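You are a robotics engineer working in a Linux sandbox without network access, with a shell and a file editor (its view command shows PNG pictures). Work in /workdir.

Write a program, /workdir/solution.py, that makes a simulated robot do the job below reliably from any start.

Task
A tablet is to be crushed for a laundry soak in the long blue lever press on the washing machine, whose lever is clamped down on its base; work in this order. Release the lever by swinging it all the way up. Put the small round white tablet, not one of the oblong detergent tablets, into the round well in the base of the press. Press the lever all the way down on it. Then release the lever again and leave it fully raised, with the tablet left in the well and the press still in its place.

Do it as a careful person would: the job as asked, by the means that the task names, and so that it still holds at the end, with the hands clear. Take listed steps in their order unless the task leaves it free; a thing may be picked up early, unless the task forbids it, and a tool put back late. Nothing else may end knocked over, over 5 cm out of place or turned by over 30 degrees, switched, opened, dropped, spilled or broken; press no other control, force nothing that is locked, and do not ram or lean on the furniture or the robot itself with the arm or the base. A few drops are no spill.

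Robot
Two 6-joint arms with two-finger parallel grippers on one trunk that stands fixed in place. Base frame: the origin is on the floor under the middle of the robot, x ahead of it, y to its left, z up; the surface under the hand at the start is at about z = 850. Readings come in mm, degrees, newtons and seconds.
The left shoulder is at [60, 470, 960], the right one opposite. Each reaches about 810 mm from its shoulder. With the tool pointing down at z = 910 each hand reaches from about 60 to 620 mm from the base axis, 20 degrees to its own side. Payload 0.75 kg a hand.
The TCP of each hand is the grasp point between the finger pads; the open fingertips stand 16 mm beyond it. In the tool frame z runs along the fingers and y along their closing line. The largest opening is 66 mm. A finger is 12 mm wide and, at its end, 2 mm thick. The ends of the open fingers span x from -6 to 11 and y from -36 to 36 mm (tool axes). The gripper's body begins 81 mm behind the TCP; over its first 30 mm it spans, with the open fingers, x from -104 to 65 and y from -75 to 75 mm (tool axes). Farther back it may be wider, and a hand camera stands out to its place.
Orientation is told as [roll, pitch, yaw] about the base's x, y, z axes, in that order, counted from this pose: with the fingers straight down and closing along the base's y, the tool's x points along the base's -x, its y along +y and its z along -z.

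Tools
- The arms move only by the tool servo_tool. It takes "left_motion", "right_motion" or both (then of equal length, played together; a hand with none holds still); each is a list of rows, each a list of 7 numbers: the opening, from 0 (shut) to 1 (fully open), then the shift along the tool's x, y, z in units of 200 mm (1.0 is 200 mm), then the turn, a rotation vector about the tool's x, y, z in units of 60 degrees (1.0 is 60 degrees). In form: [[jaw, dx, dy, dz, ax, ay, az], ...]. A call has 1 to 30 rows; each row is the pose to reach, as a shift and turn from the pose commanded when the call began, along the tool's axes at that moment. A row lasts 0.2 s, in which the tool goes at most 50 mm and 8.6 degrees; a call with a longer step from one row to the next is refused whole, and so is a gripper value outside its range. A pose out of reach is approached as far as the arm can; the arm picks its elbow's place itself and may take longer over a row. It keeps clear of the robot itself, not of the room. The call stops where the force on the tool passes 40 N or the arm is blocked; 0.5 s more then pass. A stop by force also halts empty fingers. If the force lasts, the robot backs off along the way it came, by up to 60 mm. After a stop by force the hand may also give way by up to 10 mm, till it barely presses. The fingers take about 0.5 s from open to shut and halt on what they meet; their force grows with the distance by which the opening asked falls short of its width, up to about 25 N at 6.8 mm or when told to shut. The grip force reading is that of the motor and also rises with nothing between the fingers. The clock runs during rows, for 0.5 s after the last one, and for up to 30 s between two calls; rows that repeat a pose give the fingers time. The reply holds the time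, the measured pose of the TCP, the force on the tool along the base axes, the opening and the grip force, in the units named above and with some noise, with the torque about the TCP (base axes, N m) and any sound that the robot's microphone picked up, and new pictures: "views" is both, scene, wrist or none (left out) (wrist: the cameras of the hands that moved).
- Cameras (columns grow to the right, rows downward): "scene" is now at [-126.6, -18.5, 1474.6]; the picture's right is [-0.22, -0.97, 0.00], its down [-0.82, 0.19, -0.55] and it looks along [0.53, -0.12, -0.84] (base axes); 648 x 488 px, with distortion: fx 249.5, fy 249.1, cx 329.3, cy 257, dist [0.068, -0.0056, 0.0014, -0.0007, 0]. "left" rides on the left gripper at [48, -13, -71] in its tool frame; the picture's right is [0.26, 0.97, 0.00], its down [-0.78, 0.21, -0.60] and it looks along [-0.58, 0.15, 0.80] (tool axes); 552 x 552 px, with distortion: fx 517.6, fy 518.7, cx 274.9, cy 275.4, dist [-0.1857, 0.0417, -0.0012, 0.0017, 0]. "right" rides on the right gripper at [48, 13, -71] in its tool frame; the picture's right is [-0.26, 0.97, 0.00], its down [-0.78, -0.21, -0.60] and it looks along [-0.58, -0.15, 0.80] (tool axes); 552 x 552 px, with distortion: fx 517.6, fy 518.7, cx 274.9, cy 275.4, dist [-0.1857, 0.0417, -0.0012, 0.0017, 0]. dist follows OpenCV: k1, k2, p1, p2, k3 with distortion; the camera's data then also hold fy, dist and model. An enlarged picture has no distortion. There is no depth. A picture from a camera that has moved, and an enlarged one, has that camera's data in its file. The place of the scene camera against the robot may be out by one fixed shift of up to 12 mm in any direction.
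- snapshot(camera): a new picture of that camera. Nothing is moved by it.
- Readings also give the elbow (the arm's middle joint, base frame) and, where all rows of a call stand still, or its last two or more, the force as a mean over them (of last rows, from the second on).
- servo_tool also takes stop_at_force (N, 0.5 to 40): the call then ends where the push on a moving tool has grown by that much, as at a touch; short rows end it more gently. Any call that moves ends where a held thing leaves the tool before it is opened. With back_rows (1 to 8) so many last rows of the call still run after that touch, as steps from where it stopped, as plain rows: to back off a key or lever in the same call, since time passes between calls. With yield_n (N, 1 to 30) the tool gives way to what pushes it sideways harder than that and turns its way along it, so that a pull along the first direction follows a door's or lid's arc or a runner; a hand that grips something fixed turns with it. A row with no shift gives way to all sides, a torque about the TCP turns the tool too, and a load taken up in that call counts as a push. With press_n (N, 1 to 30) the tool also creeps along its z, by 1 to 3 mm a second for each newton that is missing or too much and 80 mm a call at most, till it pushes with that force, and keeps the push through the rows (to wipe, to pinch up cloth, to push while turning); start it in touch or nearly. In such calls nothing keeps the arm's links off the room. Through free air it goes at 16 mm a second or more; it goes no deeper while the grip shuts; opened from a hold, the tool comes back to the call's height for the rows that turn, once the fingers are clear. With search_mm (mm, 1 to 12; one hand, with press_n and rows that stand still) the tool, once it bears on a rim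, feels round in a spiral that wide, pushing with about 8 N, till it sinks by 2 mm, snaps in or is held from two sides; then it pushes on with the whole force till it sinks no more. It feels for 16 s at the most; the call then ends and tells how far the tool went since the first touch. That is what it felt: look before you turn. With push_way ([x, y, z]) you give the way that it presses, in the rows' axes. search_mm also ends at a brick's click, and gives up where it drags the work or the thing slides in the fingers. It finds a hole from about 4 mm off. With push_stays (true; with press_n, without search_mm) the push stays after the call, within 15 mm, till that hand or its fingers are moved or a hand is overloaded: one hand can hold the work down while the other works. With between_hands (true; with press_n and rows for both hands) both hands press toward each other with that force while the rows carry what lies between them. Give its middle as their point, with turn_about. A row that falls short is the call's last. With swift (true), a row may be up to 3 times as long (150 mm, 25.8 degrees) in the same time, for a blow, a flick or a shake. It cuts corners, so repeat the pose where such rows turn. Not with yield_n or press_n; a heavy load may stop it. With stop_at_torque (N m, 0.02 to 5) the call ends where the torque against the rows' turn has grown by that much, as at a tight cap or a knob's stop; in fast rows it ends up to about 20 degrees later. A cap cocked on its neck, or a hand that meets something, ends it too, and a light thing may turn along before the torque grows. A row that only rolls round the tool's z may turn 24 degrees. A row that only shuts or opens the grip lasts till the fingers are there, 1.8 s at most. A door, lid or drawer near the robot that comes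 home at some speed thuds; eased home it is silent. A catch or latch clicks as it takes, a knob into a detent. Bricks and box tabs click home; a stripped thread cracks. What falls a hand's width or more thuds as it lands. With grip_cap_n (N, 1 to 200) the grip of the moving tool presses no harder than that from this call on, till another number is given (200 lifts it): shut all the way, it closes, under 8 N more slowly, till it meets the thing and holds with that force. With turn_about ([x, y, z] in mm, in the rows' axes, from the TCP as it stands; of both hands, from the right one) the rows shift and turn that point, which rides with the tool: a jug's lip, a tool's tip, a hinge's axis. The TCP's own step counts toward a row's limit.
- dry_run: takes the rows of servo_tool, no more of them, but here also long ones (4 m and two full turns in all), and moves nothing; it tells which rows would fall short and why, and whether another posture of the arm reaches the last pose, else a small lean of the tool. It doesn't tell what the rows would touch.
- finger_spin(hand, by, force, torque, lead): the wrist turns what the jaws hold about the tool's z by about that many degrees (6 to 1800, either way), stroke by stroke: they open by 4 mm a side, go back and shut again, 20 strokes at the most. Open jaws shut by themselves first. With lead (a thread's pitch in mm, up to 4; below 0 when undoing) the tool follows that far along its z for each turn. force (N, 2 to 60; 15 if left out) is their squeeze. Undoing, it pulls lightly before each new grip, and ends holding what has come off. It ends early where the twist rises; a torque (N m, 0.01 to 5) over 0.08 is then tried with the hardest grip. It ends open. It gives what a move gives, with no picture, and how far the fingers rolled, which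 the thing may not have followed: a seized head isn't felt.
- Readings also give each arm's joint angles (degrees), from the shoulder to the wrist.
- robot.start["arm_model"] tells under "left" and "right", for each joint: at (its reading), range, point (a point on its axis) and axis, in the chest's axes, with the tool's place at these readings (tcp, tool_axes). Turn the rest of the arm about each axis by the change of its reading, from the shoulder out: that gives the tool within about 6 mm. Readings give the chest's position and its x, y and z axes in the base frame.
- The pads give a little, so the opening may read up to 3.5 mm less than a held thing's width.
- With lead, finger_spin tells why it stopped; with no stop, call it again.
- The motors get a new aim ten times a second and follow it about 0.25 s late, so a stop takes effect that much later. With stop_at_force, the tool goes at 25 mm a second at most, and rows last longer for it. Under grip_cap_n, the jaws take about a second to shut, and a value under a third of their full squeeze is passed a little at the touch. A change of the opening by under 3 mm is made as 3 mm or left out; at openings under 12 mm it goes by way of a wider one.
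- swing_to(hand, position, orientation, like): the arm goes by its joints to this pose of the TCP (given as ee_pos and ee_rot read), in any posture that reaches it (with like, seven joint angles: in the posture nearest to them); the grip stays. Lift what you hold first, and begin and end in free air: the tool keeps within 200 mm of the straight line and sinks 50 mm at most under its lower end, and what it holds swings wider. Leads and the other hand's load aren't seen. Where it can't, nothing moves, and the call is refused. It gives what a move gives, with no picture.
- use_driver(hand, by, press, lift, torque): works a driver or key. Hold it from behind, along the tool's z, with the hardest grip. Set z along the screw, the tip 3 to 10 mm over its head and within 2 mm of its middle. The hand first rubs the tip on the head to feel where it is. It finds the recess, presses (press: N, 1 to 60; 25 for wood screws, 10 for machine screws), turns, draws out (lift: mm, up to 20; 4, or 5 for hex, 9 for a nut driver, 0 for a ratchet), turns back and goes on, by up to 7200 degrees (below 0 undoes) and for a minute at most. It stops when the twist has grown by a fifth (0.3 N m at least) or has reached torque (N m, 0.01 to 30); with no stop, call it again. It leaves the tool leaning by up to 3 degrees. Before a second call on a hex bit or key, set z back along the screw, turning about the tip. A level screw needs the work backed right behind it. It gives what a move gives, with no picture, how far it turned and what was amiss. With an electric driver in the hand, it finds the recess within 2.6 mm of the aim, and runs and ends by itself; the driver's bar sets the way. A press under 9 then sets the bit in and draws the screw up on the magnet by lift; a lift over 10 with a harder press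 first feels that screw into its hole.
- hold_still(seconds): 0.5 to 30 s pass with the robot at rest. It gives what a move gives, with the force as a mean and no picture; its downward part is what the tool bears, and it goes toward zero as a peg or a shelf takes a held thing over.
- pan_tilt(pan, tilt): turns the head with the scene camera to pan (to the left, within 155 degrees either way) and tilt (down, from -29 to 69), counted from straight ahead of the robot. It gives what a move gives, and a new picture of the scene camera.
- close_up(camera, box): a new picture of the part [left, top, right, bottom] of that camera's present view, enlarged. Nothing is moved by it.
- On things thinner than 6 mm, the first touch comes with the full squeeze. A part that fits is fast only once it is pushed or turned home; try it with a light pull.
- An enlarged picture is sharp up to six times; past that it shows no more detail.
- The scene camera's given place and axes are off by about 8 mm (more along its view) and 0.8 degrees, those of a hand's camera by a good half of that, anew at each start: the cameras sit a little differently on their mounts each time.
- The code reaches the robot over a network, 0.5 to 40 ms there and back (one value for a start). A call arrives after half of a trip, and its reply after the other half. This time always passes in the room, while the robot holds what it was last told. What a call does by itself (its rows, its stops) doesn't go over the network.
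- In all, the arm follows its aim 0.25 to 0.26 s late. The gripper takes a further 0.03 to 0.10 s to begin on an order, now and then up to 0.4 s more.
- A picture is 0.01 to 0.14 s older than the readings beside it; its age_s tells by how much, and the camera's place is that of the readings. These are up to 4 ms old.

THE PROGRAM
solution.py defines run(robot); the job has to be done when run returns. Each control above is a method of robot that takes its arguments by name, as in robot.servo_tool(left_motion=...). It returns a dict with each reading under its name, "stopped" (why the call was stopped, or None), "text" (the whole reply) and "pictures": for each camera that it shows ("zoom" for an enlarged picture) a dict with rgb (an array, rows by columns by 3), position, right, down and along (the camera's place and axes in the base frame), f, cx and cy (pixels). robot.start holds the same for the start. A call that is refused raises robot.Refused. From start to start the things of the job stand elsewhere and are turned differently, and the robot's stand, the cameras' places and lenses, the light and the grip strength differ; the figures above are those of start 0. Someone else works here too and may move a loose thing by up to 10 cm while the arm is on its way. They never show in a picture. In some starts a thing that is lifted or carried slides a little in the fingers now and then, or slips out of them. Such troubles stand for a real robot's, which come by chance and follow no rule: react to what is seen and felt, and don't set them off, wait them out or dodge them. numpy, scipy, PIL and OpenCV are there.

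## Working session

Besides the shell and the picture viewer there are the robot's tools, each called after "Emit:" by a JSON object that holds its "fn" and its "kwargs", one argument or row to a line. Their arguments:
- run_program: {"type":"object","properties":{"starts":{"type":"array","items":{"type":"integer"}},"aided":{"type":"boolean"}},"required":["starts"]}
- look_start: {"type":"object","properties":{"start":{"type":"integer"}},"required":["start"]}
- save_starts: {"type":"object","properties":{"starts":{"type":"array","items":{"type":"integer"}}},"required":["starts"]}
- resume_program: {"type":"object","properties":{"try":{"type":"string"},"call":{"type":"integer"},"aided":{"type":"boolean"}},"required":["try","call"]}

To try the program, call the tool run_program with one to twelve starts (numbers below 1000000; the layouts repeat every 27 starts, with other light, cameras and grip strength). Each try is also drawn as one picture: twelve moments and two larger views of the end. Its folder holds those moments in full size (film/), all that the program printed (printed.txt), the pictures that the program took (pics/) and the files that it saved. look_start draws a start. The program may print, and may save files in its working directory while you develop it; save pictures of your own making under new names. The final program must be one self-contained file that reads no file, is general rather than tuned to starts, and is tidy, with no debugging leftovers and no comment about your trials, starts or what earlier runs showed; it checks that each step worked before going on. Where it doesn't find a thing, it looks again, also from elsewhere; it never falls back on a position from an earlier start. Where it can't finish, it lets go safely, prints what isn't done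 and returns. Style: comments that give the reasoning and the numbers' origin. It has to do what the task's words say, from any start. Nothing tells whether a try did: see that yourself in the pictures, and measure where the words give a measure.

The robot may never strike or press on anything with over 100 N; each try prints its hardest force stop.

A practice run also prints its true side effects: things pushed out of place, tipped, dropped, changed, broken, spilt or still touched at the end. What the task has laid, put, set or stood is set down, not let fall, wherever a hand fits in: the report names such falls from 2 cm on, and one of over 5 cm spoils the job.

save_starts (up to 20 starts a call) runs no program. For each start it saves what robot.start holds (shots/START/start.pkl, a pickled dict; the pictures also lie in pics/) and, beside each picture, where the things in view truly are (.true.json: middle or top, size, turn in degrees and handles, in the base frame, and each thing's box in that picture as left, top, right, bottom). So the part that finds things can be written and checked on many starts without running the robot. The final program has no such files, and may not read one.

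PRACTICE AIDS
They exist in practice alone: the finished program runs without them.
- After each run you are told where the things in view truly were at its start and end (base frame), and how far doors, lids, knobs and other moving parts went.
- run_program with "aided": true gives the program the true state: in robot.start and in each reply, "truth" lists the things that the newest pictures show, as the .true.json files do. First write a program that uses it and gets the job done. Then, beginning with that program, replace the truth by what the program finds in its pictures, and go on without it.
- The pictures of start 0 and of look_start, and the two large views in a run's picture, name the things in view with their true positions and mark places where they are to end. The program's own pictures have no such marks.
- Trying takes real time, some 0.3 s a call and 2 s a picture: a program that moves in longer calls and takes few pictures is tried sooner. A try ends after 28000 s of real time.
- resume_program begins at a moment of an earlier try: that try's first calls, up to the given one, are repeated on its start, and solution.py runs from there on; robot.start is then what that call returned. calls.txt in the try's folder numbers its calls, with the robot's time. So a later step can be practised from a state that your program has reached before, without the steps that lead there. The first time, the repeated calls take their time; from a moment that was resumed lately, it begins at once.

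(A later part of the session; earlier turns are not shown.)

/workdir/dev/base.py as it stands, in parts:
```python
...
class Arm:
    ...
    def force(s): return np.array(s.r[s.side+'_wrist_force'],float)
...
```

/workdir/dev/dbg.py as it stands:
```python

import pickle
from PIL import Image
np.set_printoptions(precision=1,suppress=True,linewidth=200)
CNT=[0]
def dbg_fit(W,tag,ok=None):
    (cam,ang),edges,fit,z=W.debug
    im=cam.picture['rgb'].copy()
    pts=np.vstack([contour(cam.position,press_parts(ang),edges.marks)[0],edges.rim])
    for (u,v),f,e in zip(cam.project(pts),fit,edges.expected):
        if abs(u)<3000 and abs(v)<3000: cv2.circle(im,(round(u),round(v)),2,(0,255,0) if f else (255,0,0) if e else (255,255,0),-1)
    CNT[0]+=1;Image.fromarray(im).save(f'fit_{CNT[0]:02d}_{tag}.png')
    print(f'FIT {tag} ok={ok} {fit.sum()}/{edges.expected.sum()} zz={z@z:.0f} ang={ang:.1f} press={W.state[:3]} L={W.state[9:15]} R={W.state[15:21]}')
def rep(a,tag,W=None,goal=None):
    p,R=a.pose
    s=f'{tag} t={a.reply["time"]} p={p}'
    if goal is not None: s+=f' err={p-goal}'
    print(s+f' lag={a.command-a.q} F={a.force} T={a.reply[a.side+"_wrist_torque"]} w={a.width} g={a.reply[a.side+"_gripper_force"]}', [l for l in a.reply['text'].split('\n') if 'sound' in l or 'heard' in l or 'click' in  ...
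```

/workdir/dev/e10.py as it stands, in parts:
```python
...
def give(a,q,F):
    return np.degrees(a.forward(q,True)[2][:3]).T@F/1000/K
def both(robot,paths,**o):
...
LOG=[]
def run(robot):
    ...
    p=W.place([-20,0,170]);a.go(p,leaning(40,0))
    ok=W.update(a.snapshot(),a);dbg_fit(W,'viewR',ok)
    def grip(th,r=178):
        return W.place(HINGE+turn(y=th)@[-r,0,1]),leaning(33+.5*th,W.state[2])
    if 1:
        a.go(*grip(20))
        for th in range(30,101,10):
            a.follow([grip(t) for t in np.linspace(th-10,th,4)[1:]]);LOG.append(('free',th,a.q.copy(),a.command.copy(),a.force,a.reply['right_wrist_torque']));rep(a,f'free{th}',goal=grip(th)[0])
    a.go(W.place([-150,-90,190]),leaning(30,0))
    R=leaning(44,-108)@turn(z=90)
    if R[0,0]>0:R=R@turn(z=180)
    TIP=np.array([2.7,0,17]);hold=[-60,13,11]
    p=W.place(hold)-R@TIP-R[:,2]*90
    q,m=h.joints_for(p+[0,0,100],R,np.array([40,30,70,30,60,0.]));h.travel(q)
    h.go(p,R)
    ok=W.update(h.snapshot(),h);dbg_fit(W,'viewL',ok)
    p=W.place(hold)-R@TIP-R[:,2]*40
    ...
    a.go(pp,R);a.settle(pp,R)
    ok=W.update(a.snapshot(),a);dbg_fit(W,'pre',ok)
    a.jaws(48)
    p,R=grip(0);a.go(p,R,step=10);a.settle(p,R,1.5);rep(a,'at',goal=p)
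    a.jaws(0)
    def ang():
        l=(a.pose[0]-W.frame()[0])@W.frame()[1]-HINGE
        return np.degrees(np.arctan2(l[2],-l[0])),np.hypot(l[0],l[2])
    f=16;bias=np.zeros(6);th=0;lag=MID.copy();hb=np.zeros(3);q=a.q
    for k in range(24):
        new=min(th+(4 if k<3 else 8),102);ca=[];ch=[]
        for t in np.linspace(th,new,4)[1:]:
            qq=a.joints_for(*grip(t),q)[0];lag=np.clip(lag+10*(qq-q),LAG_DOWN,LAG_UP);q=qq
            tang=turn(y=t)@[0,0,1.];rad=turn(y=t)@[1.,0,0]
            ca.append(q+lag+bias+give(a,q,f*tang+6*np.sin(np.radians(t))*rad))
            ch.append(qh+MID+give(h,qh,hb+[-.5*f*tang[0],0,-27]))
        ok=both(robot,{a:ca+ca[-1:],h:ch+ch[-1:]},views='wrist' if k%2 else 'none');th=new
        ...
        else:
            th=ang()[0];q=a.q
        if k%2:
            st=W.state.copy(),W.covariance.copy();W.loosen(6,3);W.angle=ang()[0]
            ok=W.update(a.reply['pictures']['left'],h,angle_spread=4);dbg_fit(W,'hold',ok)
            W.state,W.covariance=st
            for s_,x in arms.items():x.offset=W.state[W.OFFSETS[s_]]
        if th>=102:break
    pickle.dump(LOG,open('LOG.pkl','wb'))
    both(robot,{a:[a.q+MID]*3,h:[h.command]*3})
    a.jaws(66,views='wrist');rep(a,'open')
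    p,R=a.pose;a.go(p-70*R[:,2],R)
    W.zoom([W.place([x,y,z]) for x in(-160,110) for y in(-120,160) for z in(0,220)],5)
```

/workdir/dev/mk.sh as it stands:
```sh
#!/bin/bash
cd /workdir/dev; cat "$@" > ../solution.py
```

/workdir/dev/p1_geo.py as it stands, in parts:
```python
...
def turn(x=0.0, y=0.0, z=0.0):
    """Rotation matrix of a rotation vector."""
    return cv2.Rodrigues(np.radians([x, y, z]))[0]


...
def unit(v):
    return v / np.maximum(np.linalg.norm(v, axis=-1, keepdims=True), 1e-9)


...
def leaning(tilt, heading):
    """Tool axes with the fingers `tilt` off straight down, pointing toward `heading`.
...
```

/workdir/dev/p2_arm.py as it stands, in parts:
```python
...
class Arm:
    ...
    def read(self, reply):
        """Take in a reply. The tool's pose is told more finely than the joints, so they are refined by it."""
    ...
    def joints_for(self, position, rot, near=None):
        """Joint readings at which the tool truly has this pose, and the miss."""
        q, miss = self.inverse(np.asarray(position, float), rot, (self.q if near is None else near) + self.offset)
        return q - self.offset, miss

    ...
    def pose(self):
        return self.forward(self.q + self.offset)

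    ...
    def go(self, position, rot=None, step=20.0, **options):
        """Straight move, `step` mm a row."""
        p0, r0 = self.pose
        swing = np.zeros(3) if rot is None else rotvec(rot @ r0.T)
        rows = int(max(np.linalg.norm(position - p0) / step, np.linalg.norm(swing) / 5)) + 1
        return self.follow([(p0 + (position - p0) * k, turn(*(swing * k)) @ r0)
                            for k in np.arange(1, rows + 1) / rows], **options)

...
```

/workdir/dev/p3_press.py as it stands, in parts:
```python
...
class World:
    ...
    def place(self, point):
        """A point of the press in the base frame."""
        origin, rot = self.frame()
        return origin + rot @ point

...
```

```bash
cd /workdir; cat runs/016_start0/printed.txt | sed 's/ t=[0-9.]*//; s/ g=.*//; s/ L=.*//' | cut -c1-230 | head -70
```

```text
FIT scene ok=True 167/168 zz=6 ang=-0.1 press=[403.8  -4.7  -0.4]
FIT viewR ok=True 141/156 zz=2 ang=0.5 press=[401.9   2.   -0.1]
free30 p=[327.5   1.  974.7] err=[-0.8 -1.2 -1.1] lag=[-0.3 -2.8 -0.4 -0.4 -0.2 -0.1] F=[ 0.3  0.8 -7.9] T=[0.27, 0.17, 0.2] w=66.0
free40 p=[ 345.7    1.3 1001.1] err=[-0.5 -0.8 -0.1] lag=[-0.1 -2.7 -0.3 -0.8  0.   0.1] F=[-0.1  2.3 -7.9] T=[0.21, 0.21, 0.12] w=66.0
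free50 p=[ 367.8    2.4 1021.8] err=[-0.4  0.4 -1.2] lag=[-0.1 -0.3 -0.5 -0.7 -0.1  0.1] F=[ -6.4 -18.3  -1.9] T=[0.11, 0.18, 0.0] w=66.0
free60 p=[ 393.1    1.4 1038.1] err=[-0.7 -0.6 -2.5] lag=[-0.2 -0.2 -0.9 -0.6 -0.1 -0. ] F=[ -7.5 -17.9  -1.4] T=[-0.12, 0.16, -0.31] w=66.0
free70 p=[ 421.7    1.7 1050.7] err=[-0.3 -0.3 -2.9] lag=[-0.1 -0.2 -0.9 -0.7  0.  -0. ] F=[ -7.4 -18.1  -1.4] T=[-0.03, 0.2, -0.33] w=66.0
free80 p=[ 451.5    0.8 1059.3] err=[-0.5 -1.1 -2.1] lag=[-0.1 -0.1 -0.9 -0.8 -0.1  0.2] F=[ -8.9 -18.8  -1.6] T=[-0.06, 0.15, -0.33] w=66.0
free90 p=[ 482.2    1.7 1060.7] err=[-0.7 -0.2 -3.3] lag=[-0.2 -0.3 -0.8 -0.6 -0.2  0.1] F=[ -9.3 -19.4  -0.8] T=[-0.04, 0.17, -0.36] w=66.0
free100 p=[ 513.9    1.1 1057.7] err=[ 0.1 -0.7 -3.4] lag=[-0.1 -0.3 -0.8 -0.6 -0.2  0.3] F=[-11.9 -18.9   0.4] T=[0.03, 0.11, -0.32] w=66.0
FIT viewL ok=True 108/111 zz=2 ang=0.0 press=[404.2   0.2  -0.4]
FIT preL ok=True 93/100 zz=1 ang=0.1 press=[404.1   0.2  -0.5]
hold p=[349.1  23.5 874.3] err=[-1.3 -0.5  1. ] lag=[-0.   0.3  0.7 -1.5  0.   0. ] F=[ 13.4 -12.1  11.5] T=[-0.1, 0.22, -0.27] w=0.0
FIT pre ok=True 35/44 zz=4 ang=-0.2 press=[404.1  -0.2  -0.4]
at p=[306.3   0.7 887.5] err=[0.2 0.3 0.5] lag=[-0.2 -2.7 -0.1 -0.4 -0.5 -0. ] F=[ 0.9  3.4 -6.4] T=[-0.02, -0.08, 0.05] w=48.0
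th4 [  1.7 177.9] f=16.0 b=[0. 0. 0. 0. 0. 0.] p=[306.3   0.1 891.2] err=[-0.3 -0.3 -8.2] lag=[-0.  -6.1 -1.2 -2.5  0.4  0.4] F=[  3.3  11.7 -29.5] T=[0.46, 0.61, 0.17] w=29.4
     H hb=[0. 0. 0.] p=[348.7  24.9 874.4] err=[-0.4  1.3  0.1] lag=[ 0.2  2.8  1.4 -2.9 -0.3 -0.2] F=[ 6.4 -5.3 29. ] T=[-0.24, 0.27, -0.13] w=0.0
STOP stopped in row 4 (right hand): the force on the tool passed its limit at 40 N (t
th8 [  3.3 178. ] f=19.3 b=[ 0.  -0.1  0.2  0.1  0.   0. ] p=[306.4   0.5 896.1] err=[ -1.6   0.  -15.6] lag=[ 0.  -1.5 -0.   0.   0.   0. ] F=[0.6 2.9 0.1] T=[0.05, 0.01, 0.07] w=29.4
     H hb=[ 0.1 -0.4  0. ] p=[348.7  24.8 874.2] err=[-0.4  1.2 -0.1] lag=[ 0.  -1.5 -0.   0.   0.   0. ] F=[-1.2  2.1  1. ] T=[0.02, -0.23, 0.1] w=0.0
FIT hold ok=False 16/48 zz=0 ang=3.3 press=[404.1  -0.2  -0.4]
STOP stopped in row 4 (right hand): the force on the tool passed its limit at 40 N (t
th7 [  3.4 177.6] f=19.3 b=[ 0.  -0.1  0.2  0.1  0.   0. ] p=[306.8   1.  896.5] err=[ -0.9   0.5 -13. ] lag=[ 0.  -1.5 -0.   0.   0.   0. ] F=[0.5 3.4 1.2] T=[-0.08, 0.04, -0.07] w=29.4
     H hb=[ 0.1 -0.4  0. ] p=[349.1  25.2 874.3] err=[0.  1.6 0. ] lag=[ 0.  -1.5 -0.   0.   0.   0. ] F=[-0.1  0.6  0.7] T=[0.02, -0.2, 0.08] w=0.0
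th11 [  5.6 177. ] f=19.3 b=[ 0.  -0.1  0.2  0.1  0.   0. ] p=[307.9   0.9 903.2] err=[ -1.9   0.5 -18.9] lag=[-0.9 -7.9 -1.3 -3.2  0.4  0.4] F=[ -1.6  16.8 -33.5] T=[0.53, 0.77, 0.25] w=29.4
     H hb=[ 0.1 -0.4  0. ] p=[349.7  25.7 874.3] err=[0.6 2.1 0. ] lag=[ 0.5  2.9  1.4 -2.6 -0.1 -0.3] F=[ 6.2  0.1 32.7] T=[-0.05, 0.34, -0.38] w=0.0
FIT hold ok=False 17/61 zz=2 ang=5.2 press=[404.1  -0.2  -0.4]
STOP stopped in row 3 (right hand): the force on the tool passed its limit at 40 N (t
th19 [  7.5 174.8] f=26.5 b=[ 0.1 -0.5  0.5  0.6 -0.   0. ] p=[310.8   1.1 908.8] err=[ -5.7   0.8 -37.2] lag=[ 0.  -1.5 -0.   0.   0.   0. ] F=[0.7 2.9 2. ] T=[-0.2, -0.24, -0.09] w=29.4
     H hb=[-0.1 -1.   0. ] p=[351.7  25.7 874.1] err=[ 2.6  2.2 -0.2] lag=[ 0.  -1.5 -0.   0.   0.   0. ] F=[ 2.3 -0.5  0.5] T=[0.03, -0.21, 0.09] w=0.0
STOP stopped in row 3 (right hand): the force on the tool passed its limit at 40 N (t
th16 [  7.7 174.7] f=26.5 b=[ 0.1 -0.5  0.5  0.6 -0.   0. ] p=[310.9   1.4 909.3] err=[ -1.9   1.  -25.2] lag=[ 0.  -1.5 -0.   0.   0.   0. ] F=[0.4 0.1 0.4] T=[0.14, 0.06, 0.1] w=29.4
     H hb=[-0.1 -1.   0. ] p=[351.7  25.8 874.1] err=[ 2.6  2.3 -0.2] lag=[ 0.  -1.5 -0.   0.   0.   0. ] F=[-0.1  1.7  0.5] T=[0.03, -0.2, 0.06] w=0.0
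FIT hold ok=False 19/70 zz=2 ang=7.6 press=[404.1  -0.2  -0.4]
STOP stopped in row 3 (right hand): the force on the tool passed its limit at 40 N (t
th16 [  7.7 175.2] f=26.5 b=[ 0.1 -0.5  0.5  0.6 -0.   0. ] p=[310.5   0.9 909.5] err=[ -2.5   0.5 -25.5] lag=[ 0.  -1.5 -0.   0.   0.   0. ] F=[ 0.  -1.1  0.1] T=[0.1, -0.02, 0.09] w=29.7
     H hb=[-0.1 -1.   0. ] p=[351.5  25.5 874.1] err=[ 2.4  2.  -0.1] lag=[ 0.  -1.5 -0.   0.   0.   0. ] F=[ 0.6 -0.6  0.4] T=[0.01, -0.06, -0.05] w=0.0
STOP stopped in row 3 (right hand): the force on the tool passed its limit at 40 N (t
th16 [  8. 175.] f=26.5 b=[ 0.1 -0.5  0.5  0.6 -0.   0. ] p=[310.8   1.  910.3] err=[ -2.2   0.6 -24.9] lag=[ 0.  -1.5 -0.   0.   0.   0. ] F=[0.8 3.1 1.7] T=[-0.08, 0.07, -0.1] w=29.4
     H hb=[-0.1 -1.   0. ] p=[351.6  25.6 874.2] err=[ 2.5  2.1 -0. ] lag=[ 0.  -1.5 -0.   0.   0.   0. ] F=[ 0.6 -0.2  0.2] T=[0.02, 0.0, -0.13] w=0.0
FIT hold ok=False 23/74 zz=2 ang=8.0 press=[404.1  -0.2  -0.4]
STOP stopped in row 3 (right hand): the force on the tool passed its limit at 40 N (t
th16 [  8.2 175.1] f=26.5 b=[ 0.1 -0.5  0.5  0.6 -0.   0. ] p=[310.8   0.7 910.9] err=[ -2.4   0.3 -25.1] lag=[ 0.  -1.5 -0.   0.   0.   0. ] F=[-0.3  2.5  2. ] T=[-0.36, -0.05, -0.23] w=29.4
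     H hb=[-0.1 -1.   0. ] p=[351.6  25.4 874.1] err=[ 2.5  1.9 -0.1] lag=[ 0.  -1.5 -0.   0.   0.   0. ] F=[-0.7 -0.3  0.5] T=[0.04, -0.07, -0.03] w=0.0
STOP stopped in row 3 (right hand): the force on the tool passed its limit at 40 N (t
th16 [  8.3 174.9] f=26.5 b=[ 0.1 -0.5  0.5  0.6 -0.   0. ] p=[311.    0.9 911.2] err=[ -2.4   0.5 -25.3] lag=[ 0.  -1.5 -0.   0.   0.   0. ] F=[2.4 9.6 1.7] T=[-0.18, 0.1, -0.19] w=29.7
     H hb=[-0.1 -1.   0. ] p=[351.6  25.5 874.1] err=[ 2.5  2.  -0.1] lag=[ 0.  -1.5 -0.   0.   0.   0. ] F=[-0.7  1.3  1.3] T=[0.0, -0.14, -0.02] w=0.0
FIT hold ok=False 23/81 zz=2 ang=8.3 press=[404.1  -0.2  -0.4]
STOP stopped in row 4 (right hand): the force on the tool passed its limit at 40 N (t
th16 [ 10.6 174.4] f=26.5 b=[ 0.1 -0.5  0.5  0.6 -0.   0. ] p=[312.7   1.6 918.2] err=[ -0.8   1.2 -18.7] lag=[ 0.  -1.5 -0.   0.   0.   0. ] F=[ 1.9 14.   6.7] T=[-0.29, -0.12, -0.38] w=29.4
     H hb=[-0.1 -1.   0. ] p=[352.1  25.7 874.2] err=[ 3.   2.2 -0. ] lag=[ 0.  -1.5 -0.   0.   0.   0. ] F=[ 0.3 -0.1 -0.8] T=[-0.02, -0.06, 0.0] w=0.0
STOP stopped in row 3 (right hand): the force on the tool passed its limit at 40 N (t
th19 [ 10.7 174.3] f=26.5 b=[ 0.1 -0.5  0.5  0.6 -0.   0. ] p=[312.8   1.6 918.4] err=[ -3.    1.2 -25.4] lag=[ 0.  -1.5 -0.   0.   0.   0. ] F=[0.8 7.2 1.9] T=[-0.02, 0.07, -0.04] w=29.7
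     H hb=[-0.1 -1.   0. ] p=[352.1  25.8 874.1] err=[ 3.   2.3 -0.1] lag=[ 0.  -1.5 -0.   0.   0.   0. ] F=[0.5 0.7 0.2] T=[0.01, -0.14, 0.01] w=0.0
FIT hold ok=False 19/81 zz=1 ang=10.7 press=[404.1  -0.2  -0.4]
STOP stopped in row 3 (right hand): the force on the tool passed its limit at 40 N (t
th19 [ 11.1 174.2] f=26.5 b=[ 0.1 -0.5  0.5  0.6 -0.   0. ] p=[313.2   1.3 919.4] err=[ -2.7   0.9 -24.6] lag=[ 0.  -1.5 -0.   0.   0.   0. ] F=[0.4 7.5 1.9] T=[-0.37, -0.19, -0.25] w=29.7
     H hb=[-0.1 -1.   0. ] p=[352.2  25.7 874.1] err=[ 3.1  2.2 -0.1] lag=[ 0.  -1.5 -0.   0.   0.   0. ] F=[0.2 0.2 0.8] T=[0.06, -0.16, 0.03] w=0.0
STOP stopped in row 4 (right hand): the force on the tool passed its limit at 40 N (t
th19 [ 12.3 174.2] f=26.5 b=[ 0.1 -0.5  0.5  0.6 -0.   0. ] p=[313.9   1.4 923. ] err=[ -2.3   1.  -22.1] lag=[ 0.  -1.5 -0.   0.   0.   0. ] F=[-1.   3.   2.1] T=[-0.02, -0.24, 0.04] w=29.4
     H hb=[-0.1 -1.   0. ] p=[352.3  25.6 874. ] err=[ 3.2  2.1 -0.2] lag=[ 0.  -1.5 -0.   0.   0.   0. ] F=[-1.   1.1  0.4] T=[0.01, -0.16, 0.01] w=0.0
FIT hold ok=False 21/78 zz=1 ang=12.4 press=[404.1  -0.2  -0.4]
STOP stopped in row 3 (right hand): the force on the tool passed its limit at 40 N (t
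th20 [ 12.3 174.4] f=26.5 b=[ 0.1 -0.5  0.5  0.6 -0.   0. ] p=[313.7   1.3 923.3] err=[ -3.7   0.9 -25.3] lag=[ 0.  -1.5 -0.   0.   0.   0. ] F=[1.8 6.3 2.6] T=[-0.06, 0.02, -0.12] w=29.7
     H hb=[-0.1 -1.   0. ] p=[352.1  25.3 874. ] err=[ 3.   1.8 -0.2] lag=[ 0.  -1.5 -0.   0.   0.   0. ] F=[0.1 0.3 0.3] T=[0.0, -0.13, 0.0] w=0.0
STOP stopped in row 4 (right hand): the arm was blocked; the commanded pose is now th
th20 [ 16.5 171.8] f=26.5 b=[ 0.1 -0.5  0.5  0.6 -0.   0. ] p=[319.4   2.3 934.8] err=[  1.8   1.9 -14. ] lag=[ 0.  -1.5 -0.   0.   0.   0. ] F=[0.3 2.8 2.5] T=[0.28, -0.26, 0.25] w=29.4
     H hb=[-0.1 -1.   0. ] p=[353.7  26.4 874.2] err=[ 4.6  2.9 -0. ] lag=[ 0.  -1.5 -0.   0.   0.   0. ] F=[0.1 0.7 0.2] T=[0.02, -0.17, 0.04] w=0.0
FIT hold ok=False 19/74 zz=2 ang=16.5 press=[404.1  -0.2  -0.4]
STOP stopped in row 3 (right hand): the force on the tool passed its limit at 40 N (t
```

```bash
cd /workdir/dev; python3 - <<'EOF'
s=open('e10.py').read()
i=s.index("    if 1:\n");j=s.index("    a.go(W.place([-150,-90,190])")
s=s[:i]+s[j:]
i=s.index("    f=16;bias");j=s.index("    pickle.dump(LOG")
s=s[:i]+"""    def resync(x):
        x.command=x.q+MID-give(x,x.q,x.force)
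    def step(f,dth,rows=3,fh=27,tag=''):
        th=ang()[0];q=a.joints_for(*grip(th+dth))[0];tang=turn(y=th)@[0,0,1.]
        ca=q+MID+give(a,q,f*tang);ch=qh+MID+give(h,qh,[-.5*max(f-8,0)*tang[0],0,-fh])
        q0=a.q.copy()
        ok=both(robot,{a:list(np.linspace(a.command,ca,rows+1)[1:])+[ca]*2,h:list(np.linspace(h.command,ch,rows+1)[1:])+[ch]*2})
        if not ok:resync(a);resync(h)
        rad=unit((a.pose[0]-a.shoulder)*[1,1,0])
        print(f'{tag}f={f} th={np.round(ang(),1)} y={a.pose[0][1]:.1f} Ft={-a.force@tang:.1f} Frad={a.force@rad:.1f} F={a.force} dq={(a.q-q0)[1:3].round(2)} lag={a.command-a.q} | H {h.pose[0]-ph} {h.force}')
        return ok,ang()[0]-th
    f=20
    for k in range(26):
        ok,d=step(f,0,fh=min(27,f))
        if not ok:
            step(15,0,fh=24);step(70,3,rows=1,fh=30,tag='TUG ');step(15,0,fh=24);f-=6
        elif d<1:f+=2
        elif d>2.5:f-=2
        if ang()[0]>35:break
    f=-10
    for k in range(24):
        ok,d=step(f,0,fh=15)
        if not ok:break
        if d>-1:f-=3
        elif d<-3:f+=2
        if ang()[0]<.7:break
"""+s[j:]
s=s.replace("leaning(33+.5*th,","leaning(33+.3*th,")
open('e11.py','w').write(s)
EOF
./mk.sh p1_geo.py p2_arm.py p3_press.py dbg.py e11.py
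```

```text
(no output)
```

Emit:
{"fn": "run_program", "kwargs": {
  "starts": [0,1,2],
  "aided": true
}}

```text
start 0: the program ran to its end; ended at 142 s after 95 calls; force stops 4, the hardest at 40 N; side effects: pill crusher is still touched; picture: runs/017_start0/film.png
truly, at the start (base frame, mm): crusher lever middle [396.0, 0.0, 885.0], turned to 0.0 degrees (shut -100.0, open 0.0); tablet middle [389.0, -120.0, 879.0], turned 90.0 degrees; pill crusher top [429.0, 0.0, 863.0], turned -90.0 degrees; gall soap bar middle [389.0, -120.0, 863.0], turned 90.0 degrees; button middle [409.0, 100.0, 852.0], turned 90.0 degrees; pill crusher middle [399.0, 0.0, 872.0], turned -90.0 degrees; sponge middle [500.0, -280.0, 866.0]; washing machine program dial middle [299.0, -65.0, 776.0], turned to -0.0 degrees (shut 0.0, open 315.0); washing machine power button middle [307.0, -220.0, 760.0], slid to -0.0 (shut 0.0, open 2.0); washing machine soap drawer middle [390.0, 116.0, 770.0], slid to 0.0 (shut 0.0, open 200.0); bottle cap middle [659.0, 20.0, 1063.0], turned -90.0 degrees; dosing cup middle [559.0, 140.0, 880.0], turned 90.0 degrees; washing machine start button middle [307.0, -325.0, 760.0], slid to -0.0 (shut 0.0, open 2.0); tumble dryer start button middle [287.0, 305.0, 760.0], slid to -0.0 (shut 0.0, open 2.0)
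truly, at the end (base frame, mm): crusher lever middle [396.0, 0.0, 888.0], turned to -2.1 degrees (shut -100.0, open 0.0); tablet middle [389.0, -120.0, 879.0], turned 90.0 degrees; pill crusher top [429.0, 0.0, 863.0], turned -91.0 degrees; pill crusher middle [399.0, 0.0, 872.0], turned -91.0 degrees; button middle [409.0, 100.0, 852.0], turned 90.0 degrees; washing machine program dial middle [299.0, -65.0, 776.0], turned to -0.0 degrees (shut 0.0, open 315.0); washing machine soap drawer middle [390.0, 116.0, 770.0], slid to 0.0 (shut 0.0, open 200.0); gall soap bar middle [389.0, -120.0, 863.0], turned 90.0 degrees; dosing cup middle [559.0, 140.0, 880.0], turned 90.0 degrees; washing machine power button middle [307.0, -220.0, 760.0], slid to -0.0 (shut 0.0, open 2.0); tumble dryer start button middle [287.0, 305.0, 760.0], slid to -0.0 (shut 0.0, open 2.0); laundry liquid bottle middle [659.0, 20.0, 959.0], turned -90.0 degrees; sponge middle [500.0, -280.0, 866.0]; detergent tablet middle [658.0, -170.0, 861.0], turned 108.0 degrees; bottle cap middle [659.0, 20.0, 1063.0], turned -90.0 degrees; cleaning cloth middle [468.0, 402.0, 853.0], its own corners [[579.0, 288.0, 854.0], [584.0, 505.0, 853.0], [364.0, 512.0, 854.0], [359.0, 294.0, 853.0]], 100% lying open
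truly, parts that move: crusher lever turns from -100 (shut) to 0 (open) degrees: 0 at the start, -33.6 to 0 on the way, -2.1 at the end; washing machine program dial turns from 0 (shut) to 315 (open) degrees: -0 at the start, -0 to -0 on the way, -0 at the end; washing machine power button slides from 0 (shut) to 2 (open) mm: -0 at the start, -0 to -0 on the way, -0 at the end; washing machine soap drawer slides from 0 (shut) to 200 (open) mm: 0 at the start, 0 to 0 on the way, 0 at the end; washing machine start button slides from 0 (shut) to 2 (open) mm: -0 at the start, -0 to -0 on the way, -0 at the end; tumble dryer start button slides from 0 (shut) to 2 (open) mm: -0 at the start, -0 to -0 on the way, -0 at the end; spray bottle trigger turns from 0 (shut) to 20 (open) degrees: -0 at the start, -0 to -0 on the way, -0 at the end
.6 177. ] y=1.8 Ft=-20.3 Frad=2.8 F=[14.7 -5.1 15.1] dq=[0.2 0.2] lag=[ 2.4  1.4  1.8  3.7  0.5 -0. ] | H [-0.8  1.9  0.6] [-4.6  6.1 19. ]
f=-25 th=[ 26.5 177.2] y=1.7 Ft=-22.7 Frad=8.5 F=[15.4  1.  17.6] dq=[0.  0.5] lag=[ 2.2  1.6  1.7  3.9  0.5 -0.2] | H [-1.1  1.8  0.6] [-4.6  6.3 19.1]
f=-25 th=[ 25.3 177.5] y=1.7 Ft=-22.8 Frad=6.9 F=[14.9 -0.5 18.1] dq=[0.1 0.2] lag=[2.2 1.6 1.9 3.6 0.4 0.1] | H [-1.2  1.8  0.6] [-5.   6.  19.6]
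f=-25 th=[ 24.2 177.2] y=1.4 Ft=-22.9 Frad=9.5 F=[15.1  2.4 18.2] dq=[-0.   0.6] lag=[2.2 1.7 1.6 3.7 0.7 0.2] | H [-1.6  1.4  0.5] [-5.4  5.8 19.4]
f=-25 th=[ 23.3 177.2] y=1.6 Ft=-22.9 Frad=9.7 F=[16.1  2.1 17.9] dq=[0.1 0.3] lag=[2.1 1.8 1.6 3.8 0.7 0. ] | H [-1.7  1.3  0.5] [-6.   5.7 19.3]
f=-28 th=[ 20.7 178.1] y=1.4 Ft=-23.1 Frad=8.1 F=[14.2  1.4 19. ] dq=[0.3 0.5] lag=[2.1 2.  1.6 3.7 0.8 0. ] | H [-2.6  0.9  0.3] [-5.6  4.9 19.1]
f=-28 th=[ 17.9 177.6] y=1.4 Ft=-22.1 Frad=7.0 F=[13.1  0.8 18.7] dq=[0.5 0.5] lag=[1.9 1.8 1.8 3.6 0.7 0.2] | H [-2.7  0.8  0.2] [-5.5  6.5 19.1]
f=-28 th=[ 15.2 177.3] y=1.6 Ft=-21.3 Frad=4.2 F=[11.9 -1.7 18.5] dq=[0.6 0.3] lag=[1.7 1.7 2.1 3.5 0.3 0.3] | H [-2.7  0.8  0.1] [-5.3  5.4 18.6]
f=-28 th=[ 13.1 177.4] y=1.6 Ft=-20.7 Frad=1.2 F=[10.7 -4.4 18.5] dq=[0.4 0.5] lag=[1.4 1.7 2.2 3.7 0.2 0.1] | H [-2.7  0.8  0. ] [-5.7  5.3 18.1]
f=-28 th=[ 11.4 177.6] y=1.4 Ft=-21.3 Frad=7.2 F=[11.9  1.8 19.1] dq=[0.1 0.5] lag=[1.3 1.9 2.2 3.5 0.3 0.2] | H [-2.7  0.8  0.1] [-6.2  5.4 19.4]
f=-28 th=[  9.6 177.2] y=1.6 Ft=-22.0 Frad=4.9 F=[ 9.5  0.5 20.5] dq=[0.4 0.2] lag=[1.1 1.8 2.3 3.4 0.2 0. ] | H [-2.7  0.8  0. ] [-6.4  5.5 18.1]
f=-28 th=[  8.2 177.5] y=1.5 Ft=-22.0 Frad=4.4 F=[ 9.1  0.1 20.8] dq=[0.1 0.5] lag=[ 1.   2.1  2.1  3.4  0.4 -0. ] | H [-2.7  0.8  0. ] [-5.5  5.8 18.4]
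f=-28 th=[  6.7 177.5] y=1.5 Ft=-19.5 Frad=-1.3 F=[ 8.  -5.7 18.6] dq=[0.2 0.3] lag=[ 0.9  2.1  1.9  3.3  0.6 -0.1] | H [-2.7  0.7  0. ] [-5.4  5.2 18.8]
f=-28 th=[  5.2 177.1] y=1.5 Ft=-22.6 Frad=2.8 F=[ 7.  -0.5 21.9] dq=[ 0.4 -0. ] lag=[0.8 2.  2.1 3.1 0.4 0.1] | H [-2.7  0.8  0. ] [-6.1  5.1 19.6]
f=-28 th=[  3.7 177.5] y=1.7 Ft=-19.9 Frad=-4.9 F=[ 5.6 -8.5 19.5] dq=[0.3 0.3] lag=[ 0.5  2.   2.1  3.3  0.4 -0.1] | H [-2.7  0.7  0. ] [-5.9  4.6 18.6]
f=-28 th=[  2.4 177.2] y=1.5 Ft=-22.2 Frad=3.8 F=[ 5.3  1.5 21.9] dq=[0.1 0.2] lag=[0.6 2.2 2.  2.6 0.6 0. ] | H [-2.6  0.7  0. ] [-5.5  4.9 19. ]
open t=140.1 p=[304.2  10.9 896.8] lag=[-0.6 -1.5  0.5 -0.   1.2  0.6] F=[ 1.3 -1.  -4.3] T=[0.02, 0.1, -0.07] w=66.0 g=0.0

start 1: the program ran to its end; ended at 162 s after 112 calls; force stops 6, the hardest at 44 N; side effects: pill crusher is still touched; picture: runs/017_start1/film.png
truly, at the start (base frame, mm): crusher lever middle [437.0, -5.0, 885.0], turned to 0.0 degrees (shut -100.0, open 0.0); tablet middle [430.0, -125.0, 879.0], turned 90.0 degrees; pill crusher top [470.0, -5.0, 863.0], turned -90.0 degrees; gall soap bar middle [430.0, -125.0, 863.0], turned 90.0 degrees; button middle [450.0, 95.0, 852.0], turned 90.0 degrees; pill crusher middle [440.0, -5.0, 872.0], turned -90.0 degrees; washing machine program dial middle [299.0, -115.0, 776.0], turned to -0.0 degrees (shut 0.0, open 315.0); washing machine soap drawer middle [390.0, 66.0, 770.0], slid to 0.0 (shut 0.0, open 200.0); dosing cup middle [600.0, 135.0, 880.0], turned 90.0 degrees; tumble dryer start button middle [287.0, 255.0, 760.0], slid to -0.0 (shut 0.0, open 2.0); washing machine power button middle [307.0, -270.0, 760.0], slid to -0.0 (shut 0.0, open 2.0); sponge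 middle [500.0, -330.0, 866.0]; bottle cap middle [700.0, 15.0, 1063.0], turned -90.0 degrees; cleaning cloth middle [468.0, 352.0, 853.0], its own corners [[579.0, 238.0, 854.0], [584.0, 455.0, 853.0], [364.0, 462.0, 854.0], [359.0, 244.0, 853.0]], 100% lying open
truly, at the end (base frame, mm): crusher lever middle [440.0, -8.0, 885.0], turned to 0.0 degrees (shut -100.0, open 0.0); tablet middle [430.0, -125.0, 879.0], turned 90.0 degrees; pill crusher top [472.0, -9.0, 863.0], turned -92.0 degrees; pill crusher middle [442.0, -8.0, 872.0], turned -92.0 degrees; washing machine soap drawer middle [390.0, 66.0, 770.0], slid to 0.0 (shut 0.0, open 200.0); gall soap bar middle [430.0, -125.0, 863.0], turned 90.0 degrees; washing machine program dial middle [299.0, -115.0, 776.0], turned to -0.0 degrees (shut 0.0, open 315.0); dosing cup middle [600.0, 135.0, 880.0], turned 90.0 degrees; tumble dryer start button middle [287.0, 255.0, 760.0], slid to -0.0 (shut 0.0, open 2.0); washing machine power button middle [307.0, -270.0, 760.0], slid to -0.0 (shut 0.0, open 2.0); laundry liquid bottle middle [700.0, 15.0, 959.0], turned -90.0 degrees; cleaning cloth middle [468.0, 352.0, 853.0], its own corners [[579.0, 238.0, 854.0], [584.0, 455.0, 853.0], [364.0, 462.0, 854.0], [359.0, 244.0, 853.0]], 100% lying open; sponge middle [500.0, -330.0, 866.0]; detergent tablet middle [699.0, -175.0, 861.0], turned 108.0 degrees; bottle cap middle [700.0, 15.0, 1063.0], turned -90.0 degrees; tumble dryer power button middle [287.0, 360.0, 760.0], slid to -0.0 (shut 0.0, open 2.0)
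truly, parts that move: crusher lever turns from -100 (shut) to 0 (open) degrees: 0 at the start, -30 to 0 on the way, 0 at the end; washing machine program dial turns from 0 (shut) to 315 (open) degrees: -0 at the start, -0 to -0 on the way, -0 at the end; washing machine soap drawer slides from 0 (shut) to 200 (open) mm: 0 at the start, 0 to 0 on the way, 0 at the end; tumble dryer start button slides from 0 (shut) to 2 (open) mm: -0 at the start, -0 to -0 on the way, -0 at the end; washing machine power button slides from 0 (shut) to 2 (open) mm: -0 at the start, -0 to -0 on the way, -0 at the end; tumble dryer power button slides from 0 (shut) to 2 (open) mm: -0 at the start, -0 to -0 on the way, -0 at the end; washing machine start button slides from 0 (shut) to 2 (open) mm: -0 at the start, -0 to -0 on the way, -0 at the end
=[ 2.2  1.   1.8  3.7  0.3 -0.7] | H [1.5 2.8 0.3] [-4.3  5.7 18.9]
f=-25 th=[ 24.9 174.7] y=1.9 Ft=-26.1 Frad=9.1 F=[16.1  0.4 21.1] dq=[0.2 0.4] lag=[ 2.4  1.4  1.9  3.8  0.2 -0.8] | H [0.8 2.3 0.1] [-4.1  5.3 19.1]
f=-25 th=[ 21.9 175.5] y=1.6 Ft=-27.3 Frad=14.2 F=[15.9  6.7 22.7] dq=[0.2 0.9] lag=[ 2.1  1.3  1.6  3.5  0.3 -0.8] | H [0.2 2.  0.1] [-5.2  4.2 19.6]
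f=-23 th=[ 19.8 175.6] y=1.6 Ft=-24.3 Frad=8.5 F=[13.3  1.7 20.8] dq=[0.1 0.9] lag=[ 1.8  1.3  1.5  3.6  0.3 -0.8] | H [ 0.1  2.  -0. ] [-5.5  3.8 19.4]
f=-23 th=[ 18.5 175.7] y=1.6 Ft=-26.9 Frad=14.7 F=[15.4  7.7 23. ] dq=[0.1 0.5] lag=[ 1.7  1.5  1.5  3.5  0.3 -0.7] | H [-0.1  1.9 -0. ] [-5.3  3.9 18.8]
f=-23 th=[ 17.  175.7] y=1.4 Ft=-25.7 Frad=10.8 F=[14.1  3.9 22.4] dq=[0.1 0.4] lag=[ 1.6  1.5  1.5  3.4  0.4 -0.7] | H [-0.1  1.9 -0. ] [-5.5  4.6 19.7]
f=-23 th=[ 14.8 175.4] y=1.5 Ft=-18.7 Frad=-7.3 F=[  7.3 -13.1  17.3] dq=[0.5 0.2] lag=[ 1.5  1.2  1.6  3.1  0.3 -0.7] | H [-0.2  1.9 -0. ] [-4.9  4.6 19.6]
f=-23 th=[ 14.  175.5] y=1.6 Ft=-27.2 Frad=14.8 F=[13.8  8.9 24.5] dq=[0.  0.3] lag=[ 1.4  1.6  1.7  3.4  0.2 -0.8] | H [-0.2  1.8 -0. ] [-4.3  4.3 18.8]
f=-26 th=[ 11.  175.5] y=1.5 Ft=-22.2 Frad=0.9 F=[ 9.9 -5.  20.4] dq=[0.7 0.2] lag=[ 1.5  1.5  1.9  3.3  0.3 -0.8] | H [-0.4  1.8 -0. ] [-5.4  3.8 18.3]
f=-24 th=[  9.9 175.6] y=1.5 Ft=-26.0 Frad=12.8 F=[12.2  7.5 24.1] dq=[0.1 0.2] lag=[ 1.1  1.5  2.1  3.1 -0.2 -0.6] | H [-0.4  1.8 -0. ] [-5.1  4.1 19.9]
f=-24 th=[  9.  175.5] y=1.6 Ft=-26.1 Frad=11.3 F=[11.3  6.3 24.5] dq=[0.2 0.1] lag=[ 1.   1.5  2.2  3.1 -0.3 -0.6] | H [-0.4  1.9 -0. ] [-5.1  4.4 19.6]
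f=-27 th=[  6.5 175.3] y=1.4 Ft=-24.3 Frad=9.5 F=[11.6  4.  22.8] dq=[0.3 0.7] lag=[ 1.2  1.8  1.9  3.3  0.5 -0.7] | H [-0.5  1.7 -0. ] [-5.5  4.  19.7]
f=-27 th=[  4.4 175.3] y=1.3 Ft=-26.1 Frad=11.4 F=[11.7  6.2 24.9] dq=[0.5 0.3] lag=[ 0.9  1.9  2.   3.3  0.3 -0.8] | H [-0.7  1.6 -0. ] [-4.3  3.7 19.6]
f=-27 th=[  2.7 175.2] y=1.3 Ft=-26.1 Frad=14.1 F=[11.7  9.4 25.3] dq=[0.3 0.2] lag=[ 0.8  2.   2.   3.1  0.2 -0.8] | H [-0.7  1.6 -0. ] [-5.1  3.6 19. ]
f=-27 th=[  0.8 175.2] y=1.4 Ft=-27.8 Frad=16.9 F=[13.3 11.7 27.2] dq=[0.4 0.4] lag=[ 0.6  2.   1.7  3.2  0.6 -1. ] | H [-0.7  1.6 -0. ] [-5.7  3.8 19.2]
f=-27 th=[  0.2 175.3] y=1.1 Ft=-27.9 Frad=1.8 F=[ 5.8 -1.4 27.8] dq=[ 0.2 -0. ] lag=[ 0.3  2.3  1.9  3.3  0.  -0.9] | H [-0.9  1.3 -0. ] [-4.4  3.5 18.1]
open t=160.6 p=[343.9   3.9 886.2] lag=[-0.4 -1.6 -0.  -0.1  0.1  0.1] F=[-3.1 -7.1  1. ] T=[-0.36, -0.08, -0.25] w=65.9 g=0.0

start 2: the program crashed; ended at 82 s after 53 calls; force stops 5, the hardest at 40 N; side effects: pill crusher is still touched; crusher lever is still touched; picture: runs/017_start2/film.png
truly, at the start (base frame, mm): crusher lever middle [437.0, 25.0, 885.0], turned to 0.0 degrees (shut -100.0, open 0.0); tablet middle [430.0, -95.0, 879.0], turned 90.0 degrees; pill crusher top [470.0, 25.0, 863.0], turned -90.0 degrees; gall soap bar middle [430.0, -95.0, 863.0], turned 90.0 degrees; button middle [450.0, 125.0, 852.0], turned 90.0 degrees; pill crusher middle [440.0, 25.0, 872.0], turned -90.0 degrees; washing machine program dial middle [299.0, -65.0, 776.0], turned to -0.0 degrees (shut 0.0, open 315.0); sponge middle [500.0, -280.0, 866.0]; washing machine soap drawer middle [390.0, 116.0, 770.0], slid to 0.0 (shut 0.0, open 200.0); washing machine power button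 middle [307.0, -220.0, 760.0], slid to -0.0 (shut 0.0, open 2.0); tumble dryer start button middle [287.0, 305.0, 760.0], slid to -0.0 (shut 0.0, open 2.0); dosing cup middle [600.0, 165.0, 880.0], turned 90.0 degrees; washing machine start button middle [307.0, -325.0, 760.0], slid to -0.0 (shut 0.0, open 2.0)
truly, at the end (base frame, mm): crusher lever middle [445.0, 28.0, 910.0], turned to -17.4 degrees (shut -100.0, open 0.0); tablet middle [430.0, -95.0, 879.0], turned 90.0 degrees; pill crusher top [474.0, 28.0, 863.0], turned -89.0 degrees; pill crusher middle [444.0, 28.0, 872.0], turned -89.0 degrees; button middle [450.0, 125.0, 852.0], turned 90.0 degrees; washing machine soap drawer middle [390.0, 116.0, 770.0], slid to 0.0 (shut 0.0, open 200.0); gall soap bar middle [430.0, -95.0, 863.0], turned 90.0 degrees; washing machine program dial middle [299.0, -65.0, 776.0], turned to -0.0 degrees (shut 0.0, open 315.0); dosing cup middle [600.0, 165.0, 880.0], turned 90.0 degrees; laundry liquid bottle middle [700.0, 45.0, 959.0], turned -90.0 degrees; sponge middle [500.0, -280.0, 866.0]; cleaning cloth middle [468.0, 402.0, 853.0], its own corners [[579.0, 288.0, 854.0], [584.0, 505.0, 853.0], [364.0, 512.0, 854.0], [359.0, 294.0, 853.0]], 100% lying open; bottle cap middle [700.0, 45.0, 1063.0], turned -90.0 degrees; tablet tub middle [720.0, -175.0, 872.0], turned 90.0 degrees; detergent tablet middle [741.0, -145.0, 861.0], turned 96.0 degrees; detergent tablet middle [741.0, -205.0, 861.0], turned 90.0 degrees
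truly, parts that move: crusher lever turns from -100 (shut) to 0 (open) degrees: 0 at the start, -17.4 to 0 on the way, -17.4 at the end; washing machine program dial turns from 0 (shut) to 315 (open) degrees: -0 at the start, -0 to -0 on the way, -0 at the end; washing machine soap drawer slides from 0 (shut) to 200 (open) mm: 0 at the start, 0 to 0 on the way, 0 at the end; washing machine power button slides from 0 (shut) to 2 (open) mm: -0 at the start, -0 to -0 on the way, -0 at the end; tumble dryer start button slides from 0 (shut) to 2 (open) mm: -0 at the start, -0 to -0 on the way, -0 at the end; washing machine start button slides from 0 (shut) to 2 (open) mm: -0 at the start, -0 to -0 on the way, -0 at the end; tumble dryer power button slides from 0 (shut) to 2 (open) mm: -0 at the start, -0 to -0 on the way, -0 at the end; washer tap turns from 0 (shut) to 90 (open) degrees: 90 at the start, 90 to 90 on the way, 90 at the end
.3  5.1  0.4]
f=15 th=[  9.1 175.7] y=30.2 Ft=18.8 Frad=4.1 F=[  1.    4.2 -19.2] dq=[-0.2 -0. ] lag=[-0.6 -4.6 -0.5 -1.1  0.4 -0.1] | H [3.3 4.9 0.4] [-7.7  9.7 28.4]
STOP stopped in row 3 (right hand): the force on the tool passed its limit at 40 N (t
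TUG f=70 th=[ 17.3 171.2] y=32.0 Ft=-11.8 Frad=20.8 F=[ 8.6 19.1 10.6] dq=[-0.8 -1.4] lag=[-0.5  0.4  1.7  2.5  2.  -0. ] | H [5.5 6.2 0.5] [-0.1  0.3  0.3]
f=15 th=[ 17.4 171.6] y=32.1 Ft=18.3 Frad=14.3 F=[  2.6  15.1 -20. ] dq=[-0.3  0.1] lag=[-0.8 -4.6 -1.  -0.7  1.9 -0.6] | H [5.4 6.2 0.2] [-0.4  8.4 28.9]
f=16 th=[ 17.5 171.8] y=32.1 Ft=20.3 Frad=12.4 F=[  2.9  12.7 -22.2] dq=[-0.  -0.1] lag=[-0.9 -4.8 -1.  -1.1  1.8 -0.5] | H [5.5 6.1 0.3] [ 0.9  6.8 21.3]
f=18 th=[ 17.6 171.6] y=32.1 Ft=21.9 Frad=15.7 F=[  3.6  16.2 -24.1] dq=[-0. -0.] lag=[-1.  -5.1 -1.2 -1.4  1.9 -0.3] | H [5.6 5.9 0.3] [ 3.8  4.4 23.5]
f=20 th=[ 17.8 171.5] y=32.5 Ft=19.2 Frad=23.7 F=[  3.9  25.4 -21.4] dq=[-0.  -0.1] lag=[-1.1 -5.4 -1.3 -1.9  2.  -0.3] | H [5.8 6.  0.4] [-4.1  9.1 21.5]
f=22 th=[ 17.8 171.4] y=32.5 Ft=22.8 Frad=20.6 F=[  3.7  21.8 -25.1] dq=[-0. -0.] lag=[-1.2 -5.7 -1.5 -2.3  2.  -0.3] | H [5.8 6.  0.4] [ 4.   6.1 26.6]
STOP stopped in row 5 (right hand): the force on the tool passed its limit at 40 N (t
f=24 th=[ 17.9 171.1] y=32.4 Ft=2.7 Frad=-7.2 F=[-2.7 -6.8 -2. ] dq=[-0.1  0.1] lag=[ 0.3 -1.9 -0.5 -0.6 -0.7  0. ] | H [5.7 5.9 0.6] [-5.4  4.6  1.3]
f=15 th=[ 17.6 174.9] y=29.3 Ft=10.7 Frad=25.1 F=[  3.1  27.5 -12.2] dq=[-0.1  0. ] lag=[-1.  -4.4 -1.1 -1.4  0.8 -0.6] | H [2.5 3.4 0.3] [ 9.2 -5.3 27.3]
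Traceback (most recent call last):
  File "solution.py", line 621, in run
    step(15,0,fh=24);step(70,3,rows=1,fh=30,tag='TUG ');step(15,0,fh=24);f-=6
                     ~~~~^^^^^^^^^^^^^^^^^^^^^^^^^^^^^^
  File "solution.py", line 612, in step
    ok=both(robot,{a:list(np.linspace(a.command,ca,rows+1)[1:])+[ca]*2,h:list(np.linspace(h.command,ch,rows+1)[1:])+[ch]*2})
  File "solution.py", line 559, in both
    r=robot.servo_tool(swift=True,**kw,**o)
Refused: row 1 steps farther than a row can; nothing moved
```

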